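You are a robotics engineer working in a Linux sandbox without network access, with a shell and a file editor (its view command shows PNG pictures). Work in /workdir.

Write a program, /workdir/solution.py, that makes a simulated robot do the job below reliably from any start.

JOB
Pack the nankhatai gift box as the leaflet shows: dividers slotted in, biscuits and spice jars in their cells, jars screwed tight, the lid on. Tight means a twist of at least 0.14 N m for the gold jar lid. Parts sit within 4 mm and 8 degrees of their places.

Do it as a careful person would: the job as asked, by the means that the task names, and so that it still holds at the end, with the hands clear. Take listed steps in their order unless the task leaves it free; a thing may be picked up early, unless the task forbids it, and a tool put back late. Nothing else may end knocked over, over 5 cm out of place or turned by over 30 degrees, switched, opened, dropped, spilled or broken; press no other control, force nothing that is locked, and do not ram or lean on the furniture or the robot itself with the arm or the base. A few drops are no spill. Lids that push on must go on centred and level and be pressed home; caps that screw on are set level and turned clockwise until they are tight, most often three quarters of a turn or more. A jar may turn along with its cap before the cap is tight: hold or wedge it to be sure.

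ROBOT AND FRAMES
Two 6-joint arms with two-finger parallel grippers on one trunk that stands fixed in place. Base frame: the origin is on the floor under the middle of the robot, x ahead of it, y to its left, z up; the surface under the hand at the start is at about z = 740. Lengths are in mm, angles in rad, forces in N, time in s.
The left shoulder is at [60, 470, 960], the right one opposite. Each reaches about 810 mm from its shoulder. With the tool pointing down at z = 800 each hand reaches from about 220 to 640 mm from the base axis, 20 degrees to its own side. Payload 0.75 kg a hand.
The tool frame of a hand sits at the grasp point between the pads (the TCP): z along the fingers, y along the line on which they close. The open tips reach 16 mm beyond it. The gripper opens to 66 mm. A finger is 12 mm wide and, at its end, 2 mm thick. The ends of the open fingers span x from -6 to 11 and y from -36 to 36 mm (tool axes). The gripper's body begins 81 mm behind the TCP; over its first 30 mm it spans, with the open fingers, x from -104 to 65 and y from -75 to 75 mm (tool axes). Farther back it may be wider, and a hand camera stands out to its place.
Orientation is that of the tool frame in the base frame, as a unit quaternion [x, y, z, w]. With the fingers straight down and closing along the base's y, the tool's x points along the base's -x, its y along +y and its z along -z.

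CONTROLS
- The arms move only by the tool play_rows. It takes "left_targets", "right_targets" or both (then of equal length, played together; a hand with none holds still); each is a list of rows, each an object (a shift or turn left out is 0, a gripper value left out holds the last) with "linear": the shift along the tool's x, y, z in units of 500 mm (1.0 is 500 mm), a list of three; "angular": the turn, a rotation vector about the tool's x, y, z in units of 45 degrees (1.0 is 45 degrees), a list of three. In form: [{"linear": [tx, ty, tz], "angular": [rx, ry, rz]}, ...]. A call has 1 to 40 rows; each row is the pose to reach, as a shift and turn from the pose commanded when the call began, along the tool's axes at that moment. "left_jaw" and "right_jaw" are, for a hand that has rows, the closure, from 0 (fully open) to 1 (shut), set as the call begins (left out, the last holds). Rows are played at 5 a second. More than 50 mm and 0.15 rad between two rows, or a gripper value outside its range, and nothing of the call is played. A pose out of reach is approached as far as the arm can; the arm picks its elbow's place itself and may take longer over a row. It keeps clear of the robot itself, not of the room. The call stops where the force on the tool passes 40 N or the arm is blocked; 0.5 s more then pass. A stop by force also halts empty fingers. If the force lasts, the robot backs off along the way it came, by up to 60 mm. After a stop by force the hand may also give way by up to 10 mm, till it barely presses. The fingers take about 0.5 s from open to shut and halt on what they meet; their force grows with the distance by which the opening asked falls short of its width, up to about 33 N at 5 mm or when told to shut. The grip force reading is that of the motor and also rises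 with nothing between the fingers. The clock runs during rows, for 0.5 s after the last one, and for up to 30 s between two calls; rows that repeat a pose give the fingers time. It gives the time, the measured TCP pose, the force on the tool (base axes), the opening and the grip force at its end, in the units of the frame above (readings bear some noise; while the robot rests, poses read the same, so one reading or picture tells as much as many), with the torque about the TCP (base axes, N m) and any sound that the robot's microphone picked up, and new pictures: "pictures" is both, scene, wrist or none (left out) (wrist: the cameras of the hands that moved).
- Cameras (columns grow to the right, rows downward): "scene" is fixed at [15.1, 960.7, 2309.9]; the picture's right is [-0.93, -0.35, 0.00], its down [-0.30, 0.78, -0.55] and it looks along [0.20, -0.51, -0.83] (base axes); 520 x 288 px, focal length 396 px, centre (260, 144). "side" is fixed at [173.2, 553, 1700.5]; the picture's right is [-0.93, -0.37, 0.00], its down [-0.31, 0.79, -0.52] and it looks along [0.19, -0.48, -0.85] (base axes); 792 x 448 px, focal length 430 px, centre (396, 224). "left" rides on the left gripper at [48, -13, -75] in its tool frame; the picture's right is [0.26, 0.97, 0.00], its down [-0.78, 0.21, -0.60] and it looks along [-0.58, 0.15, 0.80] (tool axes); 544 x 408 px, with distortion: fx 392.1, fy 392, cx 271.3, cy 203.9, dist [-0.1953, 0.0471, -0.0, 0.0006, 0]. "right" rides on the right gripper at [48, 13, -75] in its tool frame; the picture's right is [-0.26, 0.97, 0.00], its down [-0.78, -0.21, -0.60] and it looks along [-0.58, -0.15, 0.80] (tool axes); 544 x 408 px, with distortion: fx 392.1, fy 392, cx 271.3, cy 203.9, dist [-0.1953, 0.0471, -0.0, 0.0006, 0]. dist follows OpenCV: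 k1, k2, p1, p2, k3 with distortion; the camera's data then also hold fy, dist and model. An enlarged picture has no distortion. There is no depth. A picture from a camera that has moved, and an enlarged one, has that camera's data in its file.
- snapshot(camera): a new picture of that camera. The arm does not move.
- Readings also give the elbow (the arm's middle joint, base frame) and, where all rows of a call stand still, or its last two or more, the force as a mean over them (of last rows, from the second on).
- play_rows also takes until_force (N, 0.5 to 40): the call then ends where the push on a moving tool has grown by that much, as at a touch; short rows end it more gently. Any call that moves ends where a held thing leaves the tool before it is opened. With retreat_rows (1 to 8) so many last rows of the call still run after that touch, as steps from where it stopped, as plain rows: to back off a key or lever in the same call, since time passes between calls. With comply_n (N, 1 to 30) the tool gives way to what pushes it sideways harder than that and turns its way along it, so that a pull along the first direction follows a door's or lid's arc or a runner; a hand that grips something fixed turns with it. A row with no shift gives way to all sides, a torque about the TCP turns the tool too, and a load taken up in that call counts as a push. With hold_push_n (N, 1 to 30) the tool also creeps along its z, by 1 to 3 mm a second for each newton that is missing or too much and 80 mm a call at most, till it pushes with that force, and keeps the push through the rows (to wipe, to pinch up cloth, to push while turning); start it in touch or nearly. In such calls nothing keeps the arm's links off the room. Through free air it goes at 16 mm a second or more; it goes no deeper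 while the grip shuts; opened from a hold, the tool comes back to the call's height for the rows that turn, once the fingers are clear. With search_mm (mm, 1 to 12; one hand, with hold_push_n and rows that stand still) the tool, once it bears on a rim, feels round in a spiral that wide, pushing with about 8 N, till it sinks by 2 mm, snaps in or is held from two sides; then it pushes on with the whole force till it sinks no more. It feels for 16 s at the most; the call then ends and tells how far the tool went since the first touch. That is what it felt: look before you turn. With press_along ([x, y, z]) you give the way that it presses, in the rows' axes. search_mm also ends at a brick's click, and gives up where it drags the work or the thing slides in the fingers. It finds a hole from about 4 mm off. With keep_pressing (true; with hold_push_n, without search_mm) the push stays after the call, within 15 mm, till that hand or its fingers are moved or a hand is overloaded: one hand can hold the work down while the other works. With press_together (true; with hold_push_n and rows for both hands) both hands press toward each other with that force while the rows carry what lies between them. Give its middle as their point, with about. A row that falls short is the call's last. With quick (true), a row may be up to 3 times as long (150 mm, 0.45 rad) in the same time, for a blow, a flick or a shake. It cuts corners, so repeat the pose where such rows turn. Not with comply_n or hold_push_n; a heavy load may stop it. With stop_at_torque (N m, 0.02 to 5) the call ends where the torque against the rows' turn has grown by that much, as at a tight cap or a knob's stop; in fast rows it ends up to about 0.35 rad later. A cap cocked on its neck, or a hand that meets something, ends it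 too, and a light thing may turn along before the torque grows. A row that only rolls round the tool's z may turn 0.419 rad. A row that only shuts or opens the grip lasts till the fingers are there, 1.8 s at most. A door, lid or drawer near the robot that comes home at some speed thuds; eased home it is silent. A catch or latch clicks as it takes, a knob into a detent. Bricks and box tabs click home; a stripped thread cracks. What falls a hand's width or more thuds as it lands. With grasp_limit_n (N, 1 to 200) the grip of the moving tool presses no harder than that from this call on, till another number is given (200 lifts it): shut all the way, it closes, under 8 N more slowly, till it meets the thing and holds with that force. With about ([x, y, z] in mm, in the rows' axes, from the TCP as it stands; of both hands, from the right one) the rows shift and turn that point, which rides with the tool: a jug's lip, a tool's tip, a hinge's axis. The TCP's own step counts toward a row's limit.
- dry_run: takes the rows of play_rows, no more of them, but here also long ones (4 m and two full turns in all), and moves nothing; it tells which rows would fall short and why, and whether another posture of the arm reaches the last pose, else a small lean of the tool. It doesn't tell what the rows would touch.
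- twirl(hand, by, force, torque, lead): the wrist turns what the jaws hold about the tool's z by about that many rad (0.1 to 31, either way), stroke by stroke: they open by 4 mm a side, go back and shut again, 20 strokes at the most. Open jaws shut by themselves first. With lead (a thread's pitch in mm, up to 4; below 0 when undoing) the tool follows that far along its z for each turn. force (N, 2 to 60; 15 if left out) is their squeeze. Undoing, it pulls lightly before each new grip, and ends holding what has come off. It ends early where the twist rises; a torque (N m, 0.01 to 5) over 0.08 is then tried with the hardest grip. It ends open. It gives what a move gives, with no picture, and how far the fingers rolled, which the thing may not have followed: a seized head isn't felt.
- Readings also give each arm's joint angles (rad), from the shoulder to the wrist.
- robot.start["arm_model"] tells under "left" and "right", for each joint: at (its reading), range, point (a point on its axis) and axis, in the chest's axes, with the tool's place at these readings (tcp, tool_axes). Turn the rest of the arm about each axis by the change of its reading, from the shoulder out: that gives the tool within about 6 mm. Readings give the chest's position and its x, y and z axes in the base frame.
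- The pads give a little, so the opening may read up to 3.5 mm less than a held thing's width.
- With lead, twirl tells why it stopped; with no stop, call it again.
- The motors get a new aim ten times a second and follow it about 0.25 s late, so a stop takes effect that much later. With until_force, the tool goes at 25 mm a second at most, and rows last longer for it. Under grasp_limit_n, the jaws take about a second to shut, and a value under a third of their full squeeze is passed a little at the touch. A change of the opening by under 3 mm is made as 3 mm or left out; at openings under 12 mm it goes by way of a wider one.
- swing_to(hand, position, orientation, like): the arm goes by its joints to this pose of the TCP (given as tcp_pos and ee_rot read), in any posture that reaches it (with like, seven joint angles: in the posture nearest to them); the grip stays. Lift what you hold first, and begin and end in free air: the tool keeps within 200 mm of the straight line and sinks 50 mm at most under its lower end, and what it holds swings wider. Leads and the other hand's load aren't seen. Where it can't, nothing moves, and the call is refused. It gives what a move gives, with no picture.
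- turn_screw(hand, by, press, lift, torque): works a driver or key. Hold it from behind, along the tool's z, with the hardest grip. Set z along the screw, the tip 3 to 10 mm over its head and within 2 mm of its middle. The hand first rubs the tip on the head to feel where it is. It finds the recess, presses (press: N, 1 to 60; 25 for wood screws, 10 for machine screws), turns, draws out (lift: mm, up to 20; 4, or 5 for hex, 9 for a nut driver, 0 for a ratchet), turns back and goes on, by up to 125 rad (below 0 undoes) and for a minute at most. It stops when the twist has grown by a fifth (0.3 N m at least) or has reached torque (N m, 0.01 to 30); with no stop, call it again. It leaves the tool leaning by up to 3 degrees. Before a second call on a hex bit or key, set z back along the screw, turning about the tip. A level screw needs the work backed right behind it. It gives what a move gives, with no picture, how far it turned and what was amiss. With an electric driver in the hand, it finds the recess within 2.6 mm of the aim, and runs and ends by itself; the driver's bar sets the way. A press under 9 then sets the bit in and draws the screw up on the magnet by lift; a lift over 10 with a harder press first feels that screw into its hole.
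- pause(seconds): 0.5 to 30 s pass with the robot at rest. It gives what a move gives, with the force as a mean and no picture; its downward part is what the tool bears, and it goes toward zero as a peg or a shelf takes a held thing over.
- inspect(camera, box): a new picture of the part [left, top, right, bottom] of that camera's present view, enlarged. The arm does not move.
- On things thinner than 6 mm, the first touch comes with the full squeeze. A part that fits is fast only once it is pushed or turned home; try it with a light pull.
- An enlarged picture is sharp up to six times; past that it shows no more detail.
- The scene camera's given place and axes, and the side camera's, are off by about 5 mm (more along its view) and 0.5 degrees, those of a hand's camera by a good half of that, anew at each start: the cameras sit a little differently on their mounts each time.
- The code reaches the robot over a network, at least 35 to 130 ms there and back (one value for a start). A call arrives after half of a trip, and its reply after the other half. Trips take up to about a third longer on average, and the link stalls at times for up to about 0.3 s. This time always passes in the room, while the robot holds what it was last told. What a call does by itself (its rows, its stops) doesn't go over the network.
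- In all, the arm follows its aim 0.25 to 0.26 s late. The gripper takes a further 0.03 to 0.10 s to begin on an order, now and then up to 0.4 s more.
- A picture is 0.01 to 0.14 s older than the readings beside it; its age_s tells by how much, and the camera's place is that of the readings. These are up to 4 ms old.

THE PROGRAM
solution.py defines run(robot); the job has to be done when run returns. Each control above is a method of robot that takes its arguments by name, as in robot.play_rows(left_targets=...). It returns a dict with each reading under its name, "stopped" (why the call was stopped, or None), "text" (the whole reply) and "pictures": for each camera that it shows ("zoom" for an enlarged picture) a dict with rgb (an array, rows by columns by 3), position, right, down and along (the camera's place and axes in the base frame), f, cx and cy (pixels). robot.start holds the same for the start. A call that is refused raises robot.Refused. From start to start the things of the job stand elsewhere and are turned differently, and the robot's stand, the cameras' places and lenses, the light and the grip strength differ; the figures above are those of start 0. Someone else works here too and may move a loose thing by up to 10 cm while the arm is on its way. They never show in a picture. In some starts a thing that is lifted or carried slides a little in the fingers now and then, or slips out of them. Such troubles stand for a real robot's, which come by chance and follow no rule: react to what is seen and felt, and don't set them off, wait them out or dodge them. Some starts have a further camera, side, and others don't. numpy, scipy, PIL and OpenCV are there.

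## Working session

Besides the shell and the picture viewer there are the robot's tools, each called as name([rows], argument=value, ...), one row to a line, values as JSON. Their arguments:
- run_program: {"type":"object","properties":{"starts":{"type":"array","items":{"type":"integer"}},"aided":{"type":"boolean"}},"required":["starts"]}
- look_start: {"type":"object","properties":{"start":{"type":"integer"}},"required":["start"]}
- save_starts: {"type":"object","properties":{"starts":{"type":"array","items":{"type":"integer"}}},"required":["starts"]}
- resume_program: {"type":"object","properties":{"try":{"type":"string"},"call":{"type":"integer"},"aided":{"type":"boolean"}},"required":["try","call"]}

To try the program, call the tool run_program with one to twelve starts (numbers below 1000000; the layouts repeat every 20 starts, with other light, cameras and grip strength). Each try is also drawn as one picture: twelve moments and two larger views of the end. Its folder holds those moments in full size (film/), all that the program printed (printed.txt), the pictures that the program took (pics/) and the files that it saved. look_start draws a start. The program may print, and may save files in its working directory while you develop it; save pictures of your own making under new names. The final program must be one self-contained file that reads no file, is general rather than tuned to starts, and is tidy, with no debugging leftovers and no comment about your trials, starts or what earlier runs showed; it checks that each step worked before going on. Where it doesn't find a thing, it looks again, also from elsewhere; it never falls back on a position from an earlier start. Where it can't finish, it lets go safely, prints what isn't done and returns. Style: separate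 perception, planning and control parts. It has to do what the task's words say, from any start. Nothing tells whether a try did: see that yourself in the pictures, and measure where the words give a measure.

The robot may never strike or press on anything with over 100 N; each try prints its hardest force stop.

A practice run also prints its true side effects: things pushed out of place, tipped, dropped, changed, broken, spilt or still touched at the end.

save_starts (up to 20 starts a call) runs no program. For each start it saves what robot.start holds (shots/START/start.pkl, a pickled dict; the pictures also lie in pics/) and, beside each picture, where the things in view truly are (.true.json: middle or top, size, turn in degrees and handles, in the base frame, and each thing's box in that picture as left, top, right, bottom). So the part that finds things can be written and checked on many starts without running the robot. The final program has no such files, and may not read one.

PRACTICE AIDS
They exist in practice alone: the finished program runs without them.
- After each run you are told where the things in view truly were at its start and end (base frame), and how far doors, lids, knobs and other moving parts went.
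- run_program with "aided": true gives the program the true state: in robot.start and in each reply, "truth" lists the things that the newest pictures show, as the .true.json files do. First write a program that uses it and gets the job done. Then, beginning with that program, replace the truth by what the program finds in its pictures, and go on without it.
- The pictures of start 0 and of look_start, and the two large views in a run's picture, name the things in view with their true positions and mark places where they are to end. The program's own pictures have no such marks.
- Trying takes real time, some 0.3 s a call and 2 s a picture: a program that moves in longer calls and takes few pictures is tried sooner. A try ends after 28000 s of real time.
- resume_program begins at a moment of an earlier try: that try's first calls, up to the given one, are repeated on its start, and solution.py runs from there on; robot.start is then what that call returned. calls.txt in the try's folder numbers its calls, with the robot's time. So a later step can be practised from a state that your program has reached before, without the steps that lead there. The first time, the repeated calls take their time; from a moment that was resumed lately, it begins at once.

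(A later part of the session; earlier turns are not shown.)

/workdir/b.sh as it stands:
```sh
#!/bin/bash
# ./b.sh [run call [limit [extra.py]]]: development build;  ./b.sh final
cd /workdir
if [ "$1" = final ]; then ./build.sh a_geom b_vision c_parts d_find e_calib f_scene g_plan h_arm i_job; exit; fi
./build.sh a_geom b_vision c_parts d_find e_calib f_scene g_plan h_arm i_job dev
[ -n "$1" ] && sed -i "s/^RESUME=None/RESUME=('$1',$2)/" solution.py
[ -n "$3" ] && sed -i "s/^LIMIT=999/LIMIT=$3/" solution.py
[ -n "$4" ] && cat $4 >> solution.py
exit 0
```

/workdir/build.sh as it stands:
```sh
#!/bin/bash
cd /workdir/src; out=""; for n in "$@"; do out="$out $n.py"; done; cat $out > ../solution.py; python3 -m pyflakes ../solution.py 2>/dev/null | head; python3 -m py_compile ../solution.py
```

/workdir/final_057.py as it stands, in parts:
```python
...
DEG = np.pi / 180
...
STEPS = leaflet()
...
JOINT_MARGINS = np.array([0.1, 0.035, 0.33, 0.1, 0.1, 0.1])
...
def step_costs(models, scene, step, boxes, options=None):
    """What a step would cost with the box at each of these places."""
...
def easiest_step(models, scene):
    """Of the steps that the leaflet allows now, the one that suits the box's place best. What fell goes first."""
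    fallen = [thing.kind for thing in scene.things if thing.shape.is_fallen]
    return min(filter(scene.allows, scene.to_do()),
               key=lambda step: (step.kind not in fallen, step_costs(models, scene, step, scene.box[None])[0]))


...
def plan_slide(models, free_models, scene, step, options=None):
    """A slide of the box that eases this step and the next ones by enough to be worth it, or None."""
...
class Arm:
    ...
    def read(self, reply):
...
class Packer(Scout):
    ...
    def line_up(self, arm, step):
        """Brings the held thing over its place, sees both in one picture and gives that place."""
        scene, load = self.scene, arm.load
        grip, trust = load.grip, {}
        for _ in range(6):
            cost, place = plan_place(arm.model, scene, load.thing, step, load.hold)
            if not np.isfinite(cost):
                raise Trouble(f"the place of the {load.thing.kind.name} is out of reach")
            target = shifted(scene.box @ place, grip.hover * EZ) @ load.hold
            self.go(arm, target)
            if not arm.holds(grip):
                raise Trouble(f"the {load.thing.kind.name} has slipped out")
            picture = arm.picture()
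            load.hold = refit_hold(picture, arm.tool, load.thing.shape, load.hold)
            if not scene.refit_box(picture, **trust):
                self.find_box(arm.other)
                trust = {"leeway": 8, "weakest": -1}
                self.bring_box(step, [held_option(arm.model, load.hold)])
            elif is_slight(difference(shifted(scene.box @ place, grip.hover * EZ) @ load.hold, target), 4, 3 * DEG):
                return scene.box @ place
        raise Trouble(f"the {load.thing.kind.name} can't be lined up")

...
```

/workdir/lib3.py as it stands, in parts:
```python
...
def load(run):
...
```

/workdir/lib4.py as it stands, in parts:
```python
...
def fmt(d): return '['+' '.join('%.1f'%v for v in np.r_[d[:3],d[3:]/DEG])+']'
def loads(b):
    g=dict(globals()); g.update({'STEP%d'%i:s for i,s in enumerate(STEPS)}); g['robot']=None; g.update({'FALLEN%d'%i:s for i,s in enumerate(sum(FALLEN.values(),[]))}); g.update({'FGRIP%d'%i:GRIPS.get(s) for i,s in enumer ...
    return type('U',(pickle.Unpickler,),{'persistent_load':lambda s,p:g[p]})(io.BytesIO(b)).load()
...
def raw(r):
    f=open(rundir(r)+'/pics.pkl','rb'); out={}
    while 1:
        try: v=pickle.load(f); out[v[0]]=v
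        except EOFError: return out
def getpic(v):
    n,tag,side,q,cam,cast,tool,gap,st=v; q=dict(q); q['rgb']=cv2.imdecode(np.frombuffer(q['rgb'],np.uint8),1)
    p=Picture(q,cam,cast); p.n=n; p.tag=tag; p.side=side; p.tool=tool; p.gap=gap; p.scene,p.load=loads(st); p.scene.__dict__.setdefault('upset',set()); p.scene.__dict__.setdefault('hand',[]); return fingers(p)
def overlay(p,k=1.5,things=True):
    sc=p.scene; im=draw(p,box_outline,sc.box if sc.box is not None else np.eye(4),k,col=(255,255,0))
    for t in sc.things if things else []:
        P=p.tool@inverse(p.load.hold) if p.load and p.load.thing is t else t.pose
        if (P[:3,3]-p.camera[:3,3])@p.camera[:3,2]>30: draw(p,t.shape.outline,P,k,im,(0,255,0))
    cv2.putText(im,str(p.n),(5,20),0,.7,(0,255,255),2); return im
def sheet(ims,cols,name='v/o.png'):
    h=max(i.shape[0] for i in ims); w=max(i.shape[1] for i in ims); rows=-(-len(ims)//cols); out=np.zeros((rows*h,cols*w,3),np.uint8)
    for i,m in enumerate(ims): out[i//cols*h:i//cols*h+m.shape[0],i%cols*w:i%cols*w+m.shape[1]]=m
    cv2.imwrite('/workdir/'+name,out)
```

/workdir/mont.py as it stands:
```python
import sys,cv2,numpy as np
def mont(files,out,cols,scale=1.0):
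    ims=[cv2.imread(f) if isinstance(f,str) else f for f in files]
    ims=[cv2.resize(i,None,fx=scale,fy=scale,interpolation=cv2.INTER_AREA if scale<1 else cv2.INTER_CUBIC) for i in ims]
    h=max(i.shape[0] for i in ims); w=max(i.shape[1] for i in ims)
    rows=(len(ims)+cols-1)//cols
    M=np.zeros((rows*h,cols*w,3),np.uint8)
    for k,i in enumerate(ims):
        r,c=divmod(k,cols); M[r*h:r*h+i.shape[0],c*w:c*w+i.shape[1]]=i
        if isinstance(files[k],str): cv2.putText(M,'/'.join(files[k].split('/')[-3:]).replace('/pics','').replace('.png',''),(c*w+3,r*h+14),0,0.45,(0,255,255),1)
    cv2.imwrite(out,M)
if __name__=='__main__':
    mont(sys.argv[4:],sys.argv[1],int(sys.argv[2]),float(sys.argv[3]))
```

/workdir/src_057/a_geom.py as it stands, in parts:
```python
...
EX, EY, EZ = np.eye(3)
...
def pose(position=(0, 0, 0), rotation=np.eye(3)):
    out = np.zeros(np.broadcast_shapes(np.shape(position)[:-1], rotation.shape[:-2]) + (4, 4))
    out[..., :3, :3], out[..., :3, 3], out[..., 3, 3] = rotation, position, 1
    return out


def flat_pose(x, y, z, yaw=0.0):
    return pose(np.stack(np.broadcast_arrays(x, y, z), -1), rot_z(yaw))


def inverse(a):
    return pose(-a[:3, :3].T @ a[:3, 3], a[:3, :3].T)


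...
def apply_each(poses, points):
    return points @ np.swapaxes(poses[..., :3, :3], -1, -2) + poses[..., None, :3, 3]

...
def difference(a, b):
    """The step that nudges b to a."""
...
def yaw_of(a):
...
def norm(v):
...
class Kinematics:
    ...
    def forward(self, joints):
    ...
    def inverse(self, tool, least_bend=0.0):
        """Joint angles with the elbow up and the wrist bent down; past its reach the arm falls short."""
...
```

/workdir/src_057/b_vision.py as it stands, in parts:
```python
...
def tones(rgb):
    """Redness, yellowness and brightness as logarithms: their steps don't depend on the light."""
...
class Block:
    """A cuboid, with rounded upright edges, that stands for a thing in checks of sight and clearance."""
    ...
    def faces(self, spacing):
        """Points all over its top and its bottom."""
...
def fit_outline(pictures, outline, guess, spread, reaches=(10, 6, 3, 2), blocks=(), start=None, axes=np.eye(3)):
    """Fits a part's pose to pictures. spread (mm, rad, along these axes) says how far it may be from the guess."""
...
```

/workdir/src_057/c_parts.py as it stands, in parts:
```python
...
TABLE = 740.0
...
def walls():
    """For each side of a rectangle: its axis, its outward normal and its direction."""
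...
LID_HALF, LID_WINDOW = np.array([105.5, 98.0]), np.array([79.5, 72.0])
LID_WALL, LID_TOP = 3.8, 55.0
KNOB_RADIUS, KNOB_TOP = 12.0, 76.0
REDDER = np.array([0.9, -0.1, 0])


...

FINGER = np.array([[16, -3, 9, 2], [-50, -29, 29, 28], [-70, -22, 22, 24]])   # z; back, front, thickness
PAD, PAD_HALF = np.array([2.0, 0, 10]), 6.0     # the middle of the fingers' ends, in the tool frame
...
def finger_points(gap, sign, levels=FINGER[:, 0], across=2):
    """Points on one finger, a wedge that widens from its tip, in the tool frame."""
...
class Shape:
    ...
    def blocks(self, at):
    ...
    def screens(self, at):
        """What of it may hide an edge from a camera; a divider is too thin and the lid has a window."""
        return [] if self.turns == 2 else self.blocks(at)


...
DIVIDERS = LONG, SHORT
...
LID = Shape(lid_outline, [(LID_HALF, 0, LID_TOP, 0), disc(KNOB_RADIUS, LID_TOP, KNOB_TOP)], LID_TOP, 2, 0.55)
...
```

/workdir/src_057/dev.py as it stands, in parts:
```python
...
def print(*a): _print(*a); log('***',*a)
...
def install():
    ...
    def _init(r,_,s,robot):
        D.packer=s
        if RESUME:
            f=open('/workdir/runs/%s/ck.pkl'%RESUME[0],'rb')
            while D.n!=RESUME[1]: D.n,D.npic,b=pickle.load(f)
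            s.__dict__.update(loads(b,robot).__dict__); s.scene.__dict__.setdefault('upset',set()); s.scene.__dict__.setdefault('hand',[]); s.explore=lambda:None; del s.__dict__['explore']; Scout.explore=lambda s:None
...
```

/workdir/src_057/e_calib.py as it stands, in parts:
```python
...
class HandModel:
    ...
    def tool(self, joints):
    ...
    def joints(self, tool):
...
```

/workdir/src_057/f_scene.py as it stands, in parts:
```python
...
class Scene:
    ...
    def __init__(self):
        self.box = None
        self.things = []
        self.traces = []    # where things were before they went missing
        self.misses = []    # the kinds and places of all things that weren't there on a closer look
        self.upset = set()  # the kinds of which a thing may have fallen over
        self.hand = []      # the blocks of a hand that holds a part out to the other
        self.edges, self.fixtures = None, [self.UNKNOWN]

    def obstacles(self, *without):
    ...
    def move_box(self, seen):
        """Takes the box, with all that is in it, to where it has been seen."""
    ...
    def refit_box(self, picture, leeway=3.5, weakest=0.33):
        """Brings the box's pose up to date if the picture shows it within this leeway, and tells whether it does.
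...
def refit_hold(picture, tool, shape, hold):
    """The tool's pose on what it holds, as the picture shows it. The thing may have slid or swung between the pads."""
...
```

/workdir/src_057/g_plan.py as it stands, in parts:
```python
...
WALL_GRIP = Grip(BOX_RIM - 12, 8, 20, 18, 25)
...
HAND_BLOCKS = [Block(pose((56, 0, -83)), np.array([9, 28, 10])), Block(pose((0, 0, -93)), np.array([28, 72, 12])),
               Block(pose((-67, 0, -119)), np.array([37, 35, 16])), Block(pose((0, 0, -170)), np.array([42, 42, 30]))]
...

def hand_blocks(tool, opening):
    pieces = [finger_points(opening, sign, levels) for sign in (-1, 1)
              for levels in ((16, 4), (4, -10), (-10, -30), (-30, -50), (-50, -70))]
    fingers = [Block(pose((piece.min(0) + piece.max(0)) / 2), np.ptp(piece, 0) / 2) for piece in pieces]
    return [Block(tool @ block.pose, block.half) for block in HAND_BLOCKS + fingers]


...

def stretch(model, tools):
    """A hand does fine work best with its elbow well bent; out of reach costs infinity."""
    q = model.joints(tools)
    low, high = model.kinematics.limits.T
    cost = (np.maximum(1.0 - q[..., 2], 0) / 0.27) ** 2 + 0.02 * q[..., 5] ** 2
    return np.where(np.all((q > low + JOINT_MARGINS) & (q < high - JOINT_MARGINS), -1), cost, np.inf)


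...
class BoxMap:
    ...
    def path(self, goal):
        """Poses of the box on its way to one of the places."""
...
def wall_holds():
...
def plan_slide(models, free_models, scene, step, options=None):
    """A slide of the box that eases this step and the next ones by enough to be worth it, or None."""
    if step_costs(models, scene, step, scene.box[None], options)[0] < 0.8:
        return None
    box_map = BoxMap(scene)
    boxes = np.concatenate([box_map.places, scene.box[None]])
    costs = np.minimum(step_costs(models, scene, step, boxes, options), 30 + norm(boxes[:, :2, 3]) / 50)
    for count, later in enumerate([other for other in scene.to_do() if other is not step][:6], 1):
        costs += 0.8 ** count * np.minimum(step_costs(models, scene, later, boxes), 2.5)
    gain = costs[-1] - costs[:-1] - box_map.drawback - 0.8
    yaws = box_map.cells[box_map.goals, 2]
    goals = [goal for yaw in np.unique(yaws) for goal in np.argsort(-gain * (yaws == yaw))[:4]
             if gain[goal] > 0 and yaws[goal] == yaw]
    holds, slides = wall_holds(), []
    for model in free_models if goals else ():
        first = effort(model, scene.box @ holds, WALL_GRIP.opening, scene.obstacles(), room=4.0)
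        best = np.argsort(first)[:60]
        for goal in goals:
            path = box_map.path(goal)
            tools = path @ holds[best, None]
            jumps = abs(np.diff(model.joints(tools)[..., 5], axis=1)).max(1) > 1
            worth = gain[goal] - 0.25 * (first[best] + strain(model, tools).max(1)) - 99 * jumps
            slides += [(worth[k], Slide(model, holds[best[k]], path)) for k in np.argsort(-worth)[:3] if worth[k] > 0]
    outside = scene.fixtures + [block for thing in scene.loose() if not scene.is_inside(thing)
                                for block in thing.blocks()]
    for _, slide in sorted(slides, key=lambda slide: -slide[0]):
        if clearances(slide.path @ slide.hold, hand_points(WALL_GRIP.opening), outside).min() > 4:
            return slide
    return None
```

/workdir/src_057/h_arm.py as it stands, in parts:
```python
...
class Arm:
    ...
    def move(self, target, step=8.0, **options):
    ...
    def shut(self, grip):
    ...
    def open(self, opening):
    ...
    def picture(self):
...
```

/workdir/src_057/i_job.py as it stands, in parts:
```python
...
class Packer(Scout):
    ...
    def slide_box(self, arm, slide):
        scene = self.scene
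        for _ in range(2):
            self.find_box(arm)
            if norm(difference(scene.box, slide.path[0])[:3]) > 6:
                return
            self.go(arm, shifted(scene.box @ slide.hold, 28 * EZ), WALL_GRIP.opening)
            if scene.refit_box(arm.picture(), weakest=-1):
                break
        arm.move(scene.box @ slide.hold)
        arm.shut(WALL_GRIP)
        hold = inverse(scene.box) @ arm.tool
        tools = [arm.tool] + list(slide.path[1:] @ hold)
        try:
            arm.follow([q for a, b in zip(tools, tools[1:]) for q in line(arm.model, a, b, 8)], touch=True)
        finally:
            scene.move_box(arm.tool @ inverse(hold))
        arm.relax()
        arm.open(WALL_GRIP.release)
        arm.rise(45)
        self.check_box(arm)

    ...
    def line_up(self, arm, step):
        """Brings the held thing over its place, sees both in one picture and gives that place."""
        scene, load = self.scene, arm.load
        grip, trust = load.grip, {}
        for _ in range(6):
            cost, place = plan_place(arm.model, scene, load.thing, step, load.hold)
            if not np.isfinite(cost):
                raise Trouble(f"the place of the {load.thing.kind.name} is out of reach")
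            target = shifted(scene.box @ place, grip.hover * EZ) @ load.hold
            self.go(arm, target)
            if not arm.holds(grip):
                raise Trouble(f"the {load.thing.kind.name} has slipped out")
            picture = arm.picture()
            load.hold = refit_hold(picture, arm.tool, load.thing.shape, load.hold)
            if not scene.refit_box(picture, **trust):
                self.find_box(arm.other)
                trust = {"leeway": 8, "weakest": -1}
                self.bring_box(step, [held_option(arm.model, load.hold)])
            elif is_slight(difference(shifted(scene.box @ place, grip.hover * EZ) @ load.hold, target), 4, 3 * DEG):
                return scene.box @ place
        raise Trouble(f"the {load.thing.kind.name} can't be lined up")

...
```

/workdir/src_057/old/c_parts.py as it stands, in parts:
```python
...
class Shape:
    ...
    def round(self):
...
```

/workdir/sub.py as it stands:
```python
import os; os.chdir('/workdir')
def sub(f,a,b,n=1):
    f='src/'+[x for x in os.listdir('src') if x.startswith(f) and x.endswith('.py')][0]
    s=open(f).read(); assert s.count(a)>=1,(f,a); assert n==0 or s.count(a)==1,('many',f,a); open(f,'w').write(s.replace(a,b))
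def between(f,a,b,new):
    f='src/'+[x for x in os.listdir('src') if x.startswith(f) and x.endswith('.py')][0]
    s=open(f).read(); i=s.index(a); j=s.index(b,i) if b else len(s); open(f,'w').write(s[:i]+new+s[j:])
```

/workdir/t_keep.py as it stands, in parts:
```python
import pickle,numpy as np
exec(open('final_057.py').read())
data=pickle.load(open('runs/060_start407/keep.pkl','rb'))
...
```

```bash
cd /workdir && cat > t_lid.py <<'E'
from lib4 import *
import os
if not os.path.exists('lidpics.pkl'):
    out=[]
    for r in sorted(glob.glob('runs/056_*')+glob.glob('runs/046_*')+glob.glob('runs/040_*')):
        R=raw(r[5:])
        for n in sorted(R)[-40:]:
            if R[n][1].endswith('line_up'):
                try: p=getpic(R[n])
                except Exception as e: continue
                if p.load and p.load.thing.shape is LID: out.append((r,R[n]))
    pickle.dump(out,open('lidpics.pkl','wb'))
L=pickle.load(open('lidpics.pkl','rb'))
def frame(at):
    bl=[]
    for axis,normal,along in walls():
        w=LID_HALF[axis]-LID_WINDOW[axis]
        bl.append(Block(at@pose(normal*(LID_HALF[axis]-w/2)+(LID_TOP-1)*EZ),abs(normal)*w/2+along*LID_HALF[1-axis]+EZ))
        bl.append(Block(at@pose(normal*(LID_HALF[axis]-LID_WALL/2)+LID_TOP/2*EZ),abs(normal)*LID_WALL/2+along*LID_HALF[1-axis]+LID_TOP/2*EZ))
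    return bl+LID.blocks(at)[1:]
if __name__=='__main__':
  ims=[]
  for r,v in L:
    p=getpic(v); sc=p.scene; lid=p.tool@inverse(p.load.hold); s=r[5:]
    def f(p,bl): 
        fit=fit_outline([p],sc.outline,sc.box,[5,5,1,.004,.004,.05],(20,12,6,3,2),bl); return '%3d/%3d %.2f w%.2f %s'%(fit.matched,fit.seen,fit.share,fit.weakest,fmt(difference(fit.pose,sc.box))[:10])
    a=f(p,sc.screens()); b=f(p,sc.screens()+frame(lid)); t=p.tones.copy(); p.tones=t*2; c=f(p,sc.screens()+frame(lid)); p.tones=t*3;d=f(p,sc.screens()+frame(lid))
    print(s,a,'|',b,'|',c,'|',d)
    if len(ims)<4 and ('302' in r or '314' in r or '300' in r) and r not in [i[0] for i in ims]: ims.append((r,overlay(p,1.5,False)))
  sheet([i[1] for i in ims],2)
E
python3 t_lid.py
```

```text
040_start162 108/226 0.48 w0.41 [-0.3 1.2  | 105/179 0.59 w0.51 [-0.3 1.2  | 111/176 0.63 w0.53 [-0.3 0.5  | 110/177 0.62 w0.50 [-0.3 0.5 
040_start165 133/226 0.59 w0.47 [-0.7 -0.2 | 128/173 0.74 w0.67 [-0.7 -0.2 | 134/173 0.77 w0.70 [-0.7 -0.2 | 136/173 0.79 w0.70 [-0.7 -0.2
040_start166 124/242 0.51 w0.40 [-0.6 0.1  | 118/188 0.63 w0.50 [-0.6 0.1  | 127/188 0.68 w0.56 [-0.6 0.1  | 130/188 0.69 w0.58 [-0.6 0.1 
040_start168 124/223 0.56 w0.43 [-0.3 1.2  | 122/181 0.67 w0.51 [-0.3 1.3  | 131/171 0.77 w0.52 [-0.3 -0.5 | 137/171 0.80 w0.57 [-0.3 -0.5
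040_start171 107/209 0.51 w0.44 [-1.1 -1.9 |  96/159 0.60 w0.50 [-1.0 -1.9 | 109/153 0.71 w0.67 [-0.5 0.2  | 118/158 0.75 w0.70 [-1.0 -1.9
040_start172 116/210 0.55 w0.50 [-0.5 -0.4 | 110/147 0.75 w0.69 [-0.5 -0.5 | 119/147 0.81 w0.70 [-0.5 -0.5 | 119/148 0.80 w0.70 [-0.5 -0.5
040_start173  96/202 0.48 w0.40 [-0.1 0.1  |  93/171 0.54 w0.43 [-0.1 0.1  | 124/171 0.73 w0.64 [-0.1 0.1  | 124/171 0.73 w0.64 [-0.2 0.1 
040_start174 110/200 0.55 w0.49 [-0.0 0.0  | 102/151 0.68 w0.62 [-0.0 0.0  | 110/152 0.72 w0.67 [-0.1 0.0  | 112/152 0.74 w0.69 [-0.1 0.0 
040_start179 111/227 0.49 w0.37 [1.1 -0.0  | 107/163 0.66 w0.45 [1.1 -0.0  | 125/163 0.77 w0.57 [1.1 -0.0  | 129/163 0.79 w0.61 [1.1 -0.0 
046_start200 101/241 0.42 w0.29 [-0.2 4.6  | 106/177 0.60 w0.54 [-0.1 -0.2 | 118/177 0.67 w0.58 [-0.1 -0.2 | 123/177 0.69 w0.66 [-0.1 -0.2
046_start201 131/194 0.68 w0.66 [-0.2 -0.5 | 118/158 0.75 w0.72 [-0.2 -0.6 | 130/158 0.82 w0.77 [-0.2 -0.6 | 134/158 0.85 w0.79 [-0.2 -0.6
046_start203 113/234 0.48 w0.40 [0.4 0.1 0 | 107/186 0.58 w0.47 [0.4 0.1 0 | 126/183 0.69 w0.65 [0.4 0.1 0 | 129/183 0.70 w0.64 [0.4 0.1 0
046_start204 106/192 0.55 w0.51 [1.0 0.2 - |  98/139 0.71 w0.64 [1.0 0.2 - | 110/139 0.79 w0.74 [1.0 0.3 - | 111/139 0.80 w0.74 [1.0 0.3 -
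046_start207 109/196 0.56 w0.52 [-0.6 0.2  |  99/172 0.58 w0.48 [-0.6 0.2  | 115/172 0.67 w0.63 [-0.6 0.2  | 115/172 0.67 w0.62 [-0.6 0.2 
046_start209 155/269 0.58 w0.43 [-0.4 0.8  | 150/210 0.71 w0.50 [-0.4 0.8  | 157/205 0.77 w0.60 [-0.4 0.8  | 158/206 0.77 w0.60 [-0.4 0.8 
046_start210 119/221 0.54 w0.44 [0.6 0.7 0 | 110/172 0.64 w0.58 [0.6 0.7 0 | 122/172 0.71 w0.58 [0.5 0.7 0 | 122/172 0.71 w0.56 [0.5 0.6 0
046_start211  99/200 0.49 w0.44 [-0.6 0.3  |  92/172 0.53 w0.48 [-0.6 0.3  | 110/172 0.64 w0.55 [-0.6 0.3  | 111/172 0.65 w0.56 [-0.6 0.3 
046_start215 193/300 0.64 w0.60 [1.0 0.2 - | 188/257 0.73 w0.71 [1.0 0.2 - | 203/258 0.79 w0.76 [1.0 0.2 - | 205/257 0.80 w0.77 [1.0 0.2 -
046_start216  70/210 0.33 w0.22 [2.9 1.2 - |  79/186 0.42 w0.35 [3.5 1.1 - | 120/186 0.65 w0.57 [-0.0 -0.1 | 120/186 0.65 w0.57 [-0.0 -0.1
046_start216 111/218 0.51 w0.40 [1.9 0.7 - |  97/188 0.52 w0.40 [2.2 0.7 - | 120/182 0.66 w0.61 [0.3 -0.1  | 125/183 0.68 w0.63 [0.2 -0.1 
046_start218 120/164 0.73 w0.65 [-0.9 1.5  | 120/164 0.73 w0.65 [-0.9 1.5  | 131/164 0.80 w0.72 [-0.9 1.5  | 131/164 0.80 w0.71 [-0.9 1.5 
056_start300  85/210 0.40 w0.25 [-0.1 1.2  |  83/161 0.52 w0.33 [-0.1 1.1  | 102/156 0.65 w0.61 [-0.2 -0.2 | 101/155 0.65 w0.60 [-0.2 -0.2
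056_start300 105/211 0.50 w0.46 [0.2 0.5 - |  99/156 0.63 w0.60 [0.1 0.5 - | 107/156 0.69 w0.65 [0.2 0.5 - | 107/156 0.69 w0.65 [0.2 0.5 -
056_start301 138/211 0.65 w0.60 [-0.1 0.2  | 124/156 0.79 w0.69 [-0.1 0.2  | 135/156 0.87 w0.71 [-0.1 0.2  | 136/156 0.87 w0.73 [-0.1 0.2 
056_start302  82/176 0.47 w0.40 [0.4 0.8 - |  63/131 0.48 w0.21 [0.4 1.1 - |  88/130 0.68 w0.62 [0.4 0.2 0 |  90/130 0.69 w0.62 [0.4 0.2 0
056_start302  76/183 0.42 w0.30 [0.6 1.0 - |  65/132 0.49 w0.26 [0.5 1.2 - |  92/134 0.69 w0.63 [0.5 -0.4  |  93/134 0.69 w0.63 [0.5 -0.4 
056_start302  86/195 0.44 w0.30 [0.5 0.9 - |  71/141 0.50 w0.27 [0.5 1.0 - |  96/131 0.73 w0.63 [0.5 -0.3  | 100/132 0.76 w0.67 [0.5 -0.2 
056_start302  86/186 0.46 w0.40 [0.6 0.1 0 |  67/141 0.48 w0.25 [0.6 1.4 - |  85/132 0.64 w0.54 [0.6 -0.2  |  87/132 0.66 w0.58 [0.6 -0.2 
056_start302  90/191 0.47 w0.36 [0.6 0.4 - |  74/134 0.55 w0.42 [0.6 0.1 - |  90/121 0.74 w0.61 [0.6 -0.5  |  91/125 0.73 w0.63 [0.6 -0.5 
056_start304 111/193 0.58 w0.44 [0.6 -0.1  | 106/143 0.74 w0.71 [0.6 -0.1  | 114/142 0.80 w0.74 [0.6 -0.1  | 116/142 0.82 w0.75 [0.6 -0.1 
056_start305 136/231 0.59 w0.50 [-0.3 -0.2 | 129/184 0.70 w0.63 [-0.3 -0.2 | 144/184 0.78 w0.64 [-0.3 -0.2 | 146/183 0.80 w0.68 [-0.3 -0.2
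056_start307 106/196 0.54 w0.45 [-0.5 -0.4 | 100/157 0.64 w0.52 [-0.5 -0.4 | 110/157 0.70 w0.65 [-0.4 -0.4 | 112/157 0.71 w0.67 [-0.5 -0.4
056_start308 111/190 0.58 w0.48 [-0.1 0.7  | 104/139 0.75 w0.60 [-0.1 0.7  | 116/140 0.83 w0.60 [-0.1 0.7  | 114/138 0.83 w0.61 [-0.1 0.6 
056_start311  93/174 0.53 w0.47 [-0.3 -0.6 |  91/154 0.59 w0.50 [-0.3 -0.6 | 107/154 0.69 w0.62 [-0.3 -0.6 | 110/155 0.71 w0.64 [-0.3 -0.6
056_start313  95/205 0.46 w0.39 [0.4 -0.1  |  89/175 0.51 w0.38 [0.3 -0.0  | 118/175 0.67 w0.57 [0.3 -0.0  | 122/175 0.70 w0.61 [0.3 -0.0 
056_start314  81/220 0.37 w0.25 [-0.1 2.1  |  79/160 0.49 w0.37 [-0.0 2.2  | 108/163 0.66 w0.63 [-0.1 0.1  | 107/162 0.66 w0.62 [-0.1 0.1 
056_start314  93/238 0.39 w0.31 [0.3 2.2 - |  89/178 0.50 w0.38 [0.3 2.4 - | 109/171 0.64 w0.60 [0.3 0.4 0 | 113/171 0.66 w0.63 [0.3 0.4 0
056_start314 110/230 0.48 w0.40 [0.5 0.2 0 |  98/178 0.55 w0.51 [0.5 0.2 0 | 116/175 0.66 w0.61 [0.5 0.2 0 | 117/175 0.67 w0.61 [0.5 0.2 0
056_start318 109/149 0.73 w0.68 [-0.0 0.3  | 109/149 0.73 w0.68 [-0.0 0.3  | 122/149 0.82 w0.75 [-0.0 0.3  | 124/149 0.83 w0.76 [-0.0 0.3 
056_start319 167/295 0.57 w0.48 [0.5 -0.6  | 161/238 0.68 w0.54 [0.5 -0.6  | 170/237 0.72 w0.61 [0.5 -0.6  | 170/238 0.71 w0.61 [0.5 -0.6 
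```

```bash
cd /workdir && cat > e1.py <<'E'
from sub import *
sub('c_','''KNOB_RADIUS, KNOB_TOP = 12.0, 76.0
''','''KNOB_RADIUS, KNOB_TOP = 12.0, 76.0
WINDOW_HAZE = 2.5   # by how much the window weakens the contrasts of what lies under it
''')
sub('c_','''FINGER = np.array(''','''def lid_frame(at):
    """The blocks of the lid that can't be seen through."""
    blocks = LID.blocks(at)[1:]
    for axis, normal, along in walls():
        for width, height in ((LID_WALL, LID_TOP), ((LID_HALF - LID_WINDOW)[axis], 2)):
            middle = normal * (LID_HALF[axis] - width / 2) + (LID_TOP - height / 2) * EZ
            half = abs(normal) * width / 2 + along * LID_HALF[1 - axis] + height / 2 * EZ
            blocks.append(Block(at @ pose(middle), half))
    return blocks


FINGER = np.array(''')
sub('c_','''        """What of it may hide an edge from a camera; a divider is too thin and the lid has a window."""
        return [] if self.turns == 2 else self.blocks(at)''','''        """What of it may hide an edge from a camera; a divider is too thin."""
        if self is LID:
            return lid_frame(at)
        return [] if self in DIVIDERS else self.blocks(at)''')
sub('i_','''            load.hold = refit_hold(picture, arm.tool, load.thing.shape, load.hold)
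''','''            load.hold = refit_hold(picture, arm.tool, load.thing.shape, load.hold)
            if load.thing.shape is LID:
                picture.tones *= WINDOW_HAZE
''')
sub('g_','''def hand_blocks(''','''ROBOT_CORNER = np.array([188.0, 845.0])     # x and z; the arms won't take a hand behind and below it
HAND_CORNERS = np.vstack([block.faces(np.inf) for block in HAND_BLOCKS[:3]]
                         + [finger_points(54, sign, (16, -10, -30, -50)) for sign in (-1, 1)])


def hand_blocks(''')
sub('g_','''def stretch(model, tools):
    """A hand does fine work best with its elbow well bent; out of reach costs infinity."""
    q = model.joints(tools)
    low, high = model.kinematics.limits.T
    cost = (np.maximum(1.0 - q[..., 2], 0) / 0.27) ** 2 + 0.02 * q[..., 5] ** 2
''','''def intrusion(kinematics, joints):
    """How deep the hand gets into the room that the robot keeps free round its own body."""
    points = apply_each(kinematics.forward(joints), HAND_CORNERS)[..., ::2]
    return np.maximum((ROBOT_CORNER - points).min(-1).max(-1), 0)


def stretch(model, tools):
    """A hand works best with its elbow well bent and away from the robot's body; out of reach costs infinity."""
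    q, is_near = model.joints(tools), tools[..., 0, 3] < ROBOT_CORNER[0] + 150
    low, high = model.kinematics.limits.T
    cost = np.array((np.maximum(1.0 - q[..., 2], 0) / 0.27) ** 2 + 0.02 * q[..., 5] ** 2)
    cost[is_near] += (intrusion(model.kinematics, q[is_near]) / 2) ** 2
''')
sub('g_','''    holds, slides = wall_holds(), []
''','''    holds, slides = wall_holds(), []
    for failed in scene.failed_holds[-4:]:
        holds = holds[norm((holds - failed)[:, :2, 3]) > 40]
''')
sub('f_','''        self.hand = []      # the blocks of a hand that holds a part out to the other
''','''        self.hand = []      # the blocks of a hand that holds a part out to the other
        self.failed_holds = []      # the tool's poses on the box where it didn't get hold of the wall
''')
sub('i_','''        arm.move(scene.box @ slide.hold)
        arm.shut(WALL_GRIP)
''','''        try:
            arm.move(scene.box @ slide.hold)
            arm.shut(WALL_GRIP)
        except Trouble:
            scene.failed_holds.append(slide.hold)
            raise
''')
E
python3 e1.py; grep -n "turns == 2\|\.screens(" src/*.py; cat > t_lid2.py <<'E'
from lib4 import *
import copy
L=pickle.load(open('lidpics.pkl','rb'))
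rng=np.random.default_rng(0); ok=0; fa=0; n=0
for r,v in L:
    p=getpic(v); p.tones*=WINDOW_HAZE; sc=p.scene; true=sc.box.copy(); ok+=sc.refit_box(p); true=sc.box.copy()
    for d in [(62.5,0),(0,57.5),(-62.5,0),(0,-57.5),(8,0),(0,8),(-8,0),(0,-8),(5,5)]+list(rng.uniform(-70,70,(5,2))):
        lid=p.load.thing.pose.copy(); sc.move_box(true@flat_pose(*d,0,0)); p.load.thing.pose=lid
        a=sc.refit_box(p); n+=1
        if a and norm((sc.box-true)[:2,3])>2.5: fa+=1; print(r,np.round(d),(sc.box-true)[:2,3])
print(ok,len(L),fa,n)
E
python3 t_lid2.py
```

```text
src/f_scene.py:139:        return [block for thing in self.things for block in thing.shape.screens(thing.pose)]
src/f_scene.py:161:                          self.screens())
runs/040_start162 [62.  0.] [-62.6   1.7]
runs/040_start162 [  0. -58.] [ 1.4 57.8]
runs/040_start165 [62.  0.] [62.5 -7.6]
runs/040_start165 [ 0. 58.] [ 7.  56.9]
runs/040_start165 [-62.   0.] [-62.3   7.8]
runs/040_start166 [ 0. 58.] [-0.  57.6]
runs/040_start166 [-62.   0.] [-62.6  -0.3]
runs/040_start166 [0 8] [-0.   5.1]
runs/040_start168 [62.  0.] [-61.9  -9.2]
runs/040_start168 [  0. -58.] [-8.3 57.3]
runs/040_start171 [-62.   0.] [-61.6  -1.5]
runs/040_start172 [62.  0.] [62.3  1. ]
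runs/040_start172 [ 0. 58.] [-0.2 58.6]
runs/040_start172 [-62.   0.] [-62.6  -1.5]
runs/040_start172 [  0. -58.] [  2.  -58.7]
runs/040_start173 [62.  0.] [  2.  -62.3]
runs/040_start173 [ 0. 58.] [58.   1.6]
runs/040_start173 [  0. -58.] [-57.2  -1.7]
runs/040_start174 [62.  0.] [62.4  1.7]
runs/040_start174 [ 0. 58.] [-1.4 57.6]
runs/040_start174 [  0. -58.] [  1.3 -57.3]
runs/040_start179 [62.  0.] [  4.3 -62.5]
runs/040_start179 [ 0. 58.] [57.7  3.3]
runs/040_start179 [-62.   0.] [-3.3 62.4]
runs/046_start200 [ 0. 58.] [-0.5 57.6]
runs/046_start200 [  0. -58.] [  0.5 -57.4]
runs/046_start201 [62.  0.] [-62.5   0.3]
runs/046_start201 [-62.   0.] [62.7 -0. ]
runs/046_start201 [  0. -58.] [ 0.1 57.6]
runs/046_start203 [62.  0.] [ 59.  -20.1]
runs/046_start203 [ 0. 58.] [18.7 54.5]
runs/046_start203 [  0. -58.] [-18.6 -54.3]
runs/046_start203 [0 8] [1.6 4.8]
runs/046_start204 [62.  0.] [ -8. -62.]
runs/046_start204 [ 0. 58.] [57.1 -7.8]
runs/046_start204 [-62.   0.] [ 8.6 61.9]
runs/046_start207 [-62.   0.] [-62.4  -2.6]
runs/046_start209 [62.  0.] [  1.4 -62.5]
runs/046_start209 [ 0. 58.] [57.8  1.2]
runs/046_start209 [-62.   0.] [-1.1 62.8]
runs/046_start210 [ 0. 58.] [12.5 56.6]
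runs/046_start210 [-62.   0.] [-60.9  13.8]
runs/046_start211 [62.  0.] [-62.1  -3.2]
runs/046_start215 [62.  0.] [-62.6   0.7]
runs/046_start215 [ 0. 58.] [ -0.9 -57.8]
runs/046_start215 [-62.   0.] [62.5 -1. ]
runs/046_start215 [  0. -58.] [ 0.8 57.6]
runs/046_start215 [0 8] [-0.1 -6.7]
runs/046_start216 [62.  0.] [ -0.7 -62.2]
runs/046_start216 [ 0. 58.] [57.8 -0.8]
runs/046_start216 [62.  0.] [ -1.2 -62.4]
runs/046_start218 [62.  0.] [-52.7  34.2]
runs/046_start218 [-62.   0.] [ 52.9 -33.5]
runs/056_start300 [62.  0.] [62.3  0.1]
runs/056_start300 [ 0. 58.] [-0.1 57.6]
runs/056_start300 [-62.   0.] [-62.6  -0.1]
runs/056_start300 [  0. -58.] [  0.  -57.4]
runs/056_start300 [0 8] [-0.1  5.2]
runs/056_start300 [62.  0.] [62.3  0.1]
runs/056_start300 [ 0. 58.] [-0.3 57.7]
runs/056_start300 [-62.   0.] [-62.6  -0.2]
runs/056_start300 [  0. -58.] [ -0.  -57.5]
runs/056_start301 [62.  0.] [ 61.6 -12.8]
runs/056_start301 [ 0. 58.] [11.9 56.4]
runs/056_start301 [  0. -58.] [-10.2 -58.7]
runs/056_start302 [62.  0.] [-62.5   0.9]
runs/056_start302 [-62.   0.] [62.5 -0.7]
runs/056_start302 [  0. -58.] [ 0.7 57.8]
runs/056_start302 [62.  0.] [-62.5   1.3]
runs/056_start302 [ 0. 58.] [ -1.1 -57.3]
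runs/056_start302 [-62.   0.] [62.5 -1. ]
runs/056_start302 [  0. -58.] [ 0.9 57.9]
runs/056_start302 [62.  0.] [-62.6   1. ]
runs/056_start302 [ 0. 58.] [ -1.  -57.4]
runs/056_start302 [-62.   0.] [62.5 -0.9]
runs/056_start302 [  0. -58.] [ 0.8 57.7]
runs/056_start302 [62.  0.] [-62.5   1.1]
runs/056_start302 [-62.   0.] [62.4 -1. ]
runs/056_start302 [  0. -58.] [ 0.7 57.7]
runs/056_start302 [62.  0.] [-62.6  -0.1]
runs/056_start302 [ 0. 58.] [ -1.  -57.2]
runs/056_start302 [-62.   0.] [62.5 -0.7]
runs/056_start302 [  0. -58.] [ 0.9 57.7]
runs/056_start304 [62.  0.] [  0.5 -62.5]
runs/056_start304 [ 0. 58.] [57.7  0.3]
runs/056_start304 [-62.   0.] [-0.1 62.7]
runs/056_start305 [62.  0.] [62.3 -8.2]
runs/056_start305 [ 0. 58.] [ 7.9 57.2]
runs/056_start305 [-62.   0.] [-61.8   8.8]
runs/056_start307 [-62.   0.] [-62.2  -2.8]
runs/056_start307 [0 8] [1.3 5. ]
runs/056_start308 [62.  0.] [62.2 -8. ]
runs/056_start308 [ 0. 58.] [ 7.6 57.3]
runs/056_start308 [-62.   0.] [-61.9   8.4]
runs/056_start308 [  0. -58.] [ -7.7 -56.8]
runs/056_start308 [0 8] [1.1 8.2]
runs/056_start311 [62.  0.] [-61.9  -4. ]
runs/056_start311 [-62.   0.] [62.2  5.1]
runs/056_start313 [62.  0.] [  1.2 -62.4]
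runs/056_start313 [ 0. 58.] [57.7  1.4]
runs/056_start313 [  0. -58.] [-57.6  -1.2]
runs/056_start313 [0 8] [ 7.6 -0. ]
runs/056_start314 [62.  0.] [62.5  1.1]
runs/056_start314 [ 0. 58.] [-1.1 57.7]
runs/056_start314 [62.  0.] [62.4  1.3]
runs/056_start314 [0 8] [-0.1  5.5]
runs/056_start314 [62.  0.] [62.4  1.4]
runs/056_start314 [ 0. 58.] [-1.  57.6]
runs/056_start314 [-62.   0.] [-62.5  -1.9]
runs/056_start314 [  0. -58.] [  1.2 -57.4]
runs/056_start318 [62.  0.] [-53.5  32.8]
runs/056_start318 [-62.   0.] [ 53.6 -32.5]
runs/056_start319 [62.  0.] [  2.8 -62.3]
runs/056_start319 [ 0. 58.] [57.7  2.9]
runs/056_start319 [-62.   0.] [-3.  62.6]
40 40 115 560
```

```bash
cd /workdir && cat > t_lid2.py <<'E'
from lib4 import *
L=pickle.load(open('lidpics.pkl','rb'))
for k in (1,1.5,2,2.5):
  T=[];F=[];S=[]
  for r,v in L:
    p=getpic(v); p.tones*=k; sc=p.scene
    def f():
        fit=fit_outline([p],sc.outline,sc.box,[5,5,1,.004,.004,.05],(20,12,6,3,2),sc.screens()); return fit
    a=f(); true=flat_pose(*a.pose[:2,3],TABLE,yaw_of(a.pose)); T.append((a.share,a.weakest))
    for d in [(62.5,0),(0,57.5),(-62.5,0),(0,-57.5),(8,0),(0,8),(-8,0),(0,-8)]:
        lid=p.load.thing.pose.copy(); sc.move_box(true@flat_pose(*d,0,0)); p.load.thing.pose=lid
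        a=f()
        if norm((a.pose-sc.box)[:2,3])<3.5: (F if norm(d)>20 else S).append((a.share,a.weakest))
  for n,x in (('true',T),('cell',F),('8mm',S)): print(k,n,len(x),(np.percentile(x,[0,10,50,90,100],axis=0).T*100).round().tolist() if x else '')
E
python3 t_lid2.py
```

```text
1 true 40 [[42.0, 49.0, 62.0, 74.0, 79.0], [21.0, 32.0, 50.0, 69.0, 72.0]]
1 cell 154 [[20.0, 31.0, 42.0, 57.0, 72.0], [10.0, 20.0, 33.0, 46.0, 69.0]]
1 8mm 9 [[48.0, 48.0, 57.0, 63.0, 64.0], [18.0, 23.0, 29.0, 36.0, 37.0]]
1.5 true 40 [[59.0, 63.0, 69.0, 80.0, 86.0], [39.0, 52.0, 61.0, 73.0, 76.0]]
1.5 cell 152 [[19.0, 37.0, 47.0, 61.0, 75.0], [12.0, 27.0, 39.0, 50.0, 73.0]]
1.5 8mm 11 [[43.0, 53.0, 59.0, 67.0, 71.0], [17.0, 25.0, 32.0, 36.0, 37.0]]
2 true 40 [[63.0, 65.0, 71.0, 81.0, 87.0], [52.0, 56.0, 62.0, 74.0, 77.0]]
2 cell 151 [[19.0, 39.0, 49.0, 62.0, 75.0], [14.0, 26.0, 40.0, 51.0, 73.0]]
2 8mm 20 [[26.0, 33.0, 58.0, 71.0, 74.0], [15.0, 19.0, 31.0, 40.0, 43.0]]
2.5 true 40 [[64.0, 65.0, 71.0, 81.0, 87.0], [54.0, 57.0, 63.0, 74.0, 77.0]]
2.5 cell 150 [[31.0, 40.0, 50.0, 63.0, 77.0], [23.0, 29.0, 42.0, 53.0, 74.0]]
2.5 8mm 29 [[27.0, 30.0, 55.0, 66.0, 75.0], [9.0, 17.0, 31.0, 43.0, 46.0]]
```

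```bash
cd /workdir && cat > e2.py <<'E'
from sub import *
sub('c_','WINDOW_HAZE = 2.5 ','WINDOW_HAZE = 2.0 ')
sub('i_','''        grip, trust = load.grip, {}
''','''        grip, is_lid = load.grip, load.thing.shape is LID
        trust = {"weakest": 0.48} if is_lid else {}
''')
sub('i_','''            if load.thing.shape is LID:
                picture.tones *= WINDOW_HAZE''','''            if is_lid:
                picture.tones *= WINDOW_HAZE''')
E
python3 e2.py; cat > t_plan.py <<'E'
from lib4 import *
old={}; exec(open('final_057.py').read(),old)
new_stretch=stretch
def old_stretch(model,tools):
    q = model.joints(tools); low, high = model.kinematics.limits.T
    cost = (np.maximum(1.0 - q[..., 2], 0) / 0.27) ** 2 + 0.02 * q[..., 5] ** 2
    return np.where(np.all((q > low + JOINT_MARGINS) & (q < high - JOINT_MARGINS), -1), cost, np.inf)
for r in sys.argv[1:]:
    f=open('runs/%s/ck.pkl'%r,'rb'); tt=[0,0]
    while 1:
        try: n,npic,b=pickle.load(f)
        except EOFError: break
        P=loads(b); sc=P.scene; sc.failed_holds=[]; out=[]
        for i,st in enumerate((old_stretch,new_stretch)):
            stretch=st; t=time.time(); step=easiest_step(P.models,sc); s=plan_slide(P.models,P.models,sc,step); tt[i]+=time.time()-t
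            out.append('%d c%.1f '%(STEPS.index(step),step_costs(P.models,sc,step,sc.box[None])[0])+('-' if s is None else '%s %d hold %s'%(s.path[-1][:2,3].round(),yaw_of(s.path[-1])/DEG,(s.path[[0,-1]]@s.hold)[:,0,3].round())))
        if out[0]!=out[1]: print(r,n,sc.box[:2,3].round(),' || '.join(out))
    print(r,np.round(tt))
E
python3 t_plan.py 056_start307 056_start311 056_start300
```

```text
056_start307 [13. 12.]
056_start311 [10. 10.]
056_start300 [9. 9.]
```

```bash
cd /workdir && ./b.sh && python3 -c "import ast;ast.parse(open('solution.py').read())"
```

```text
(no output)
```

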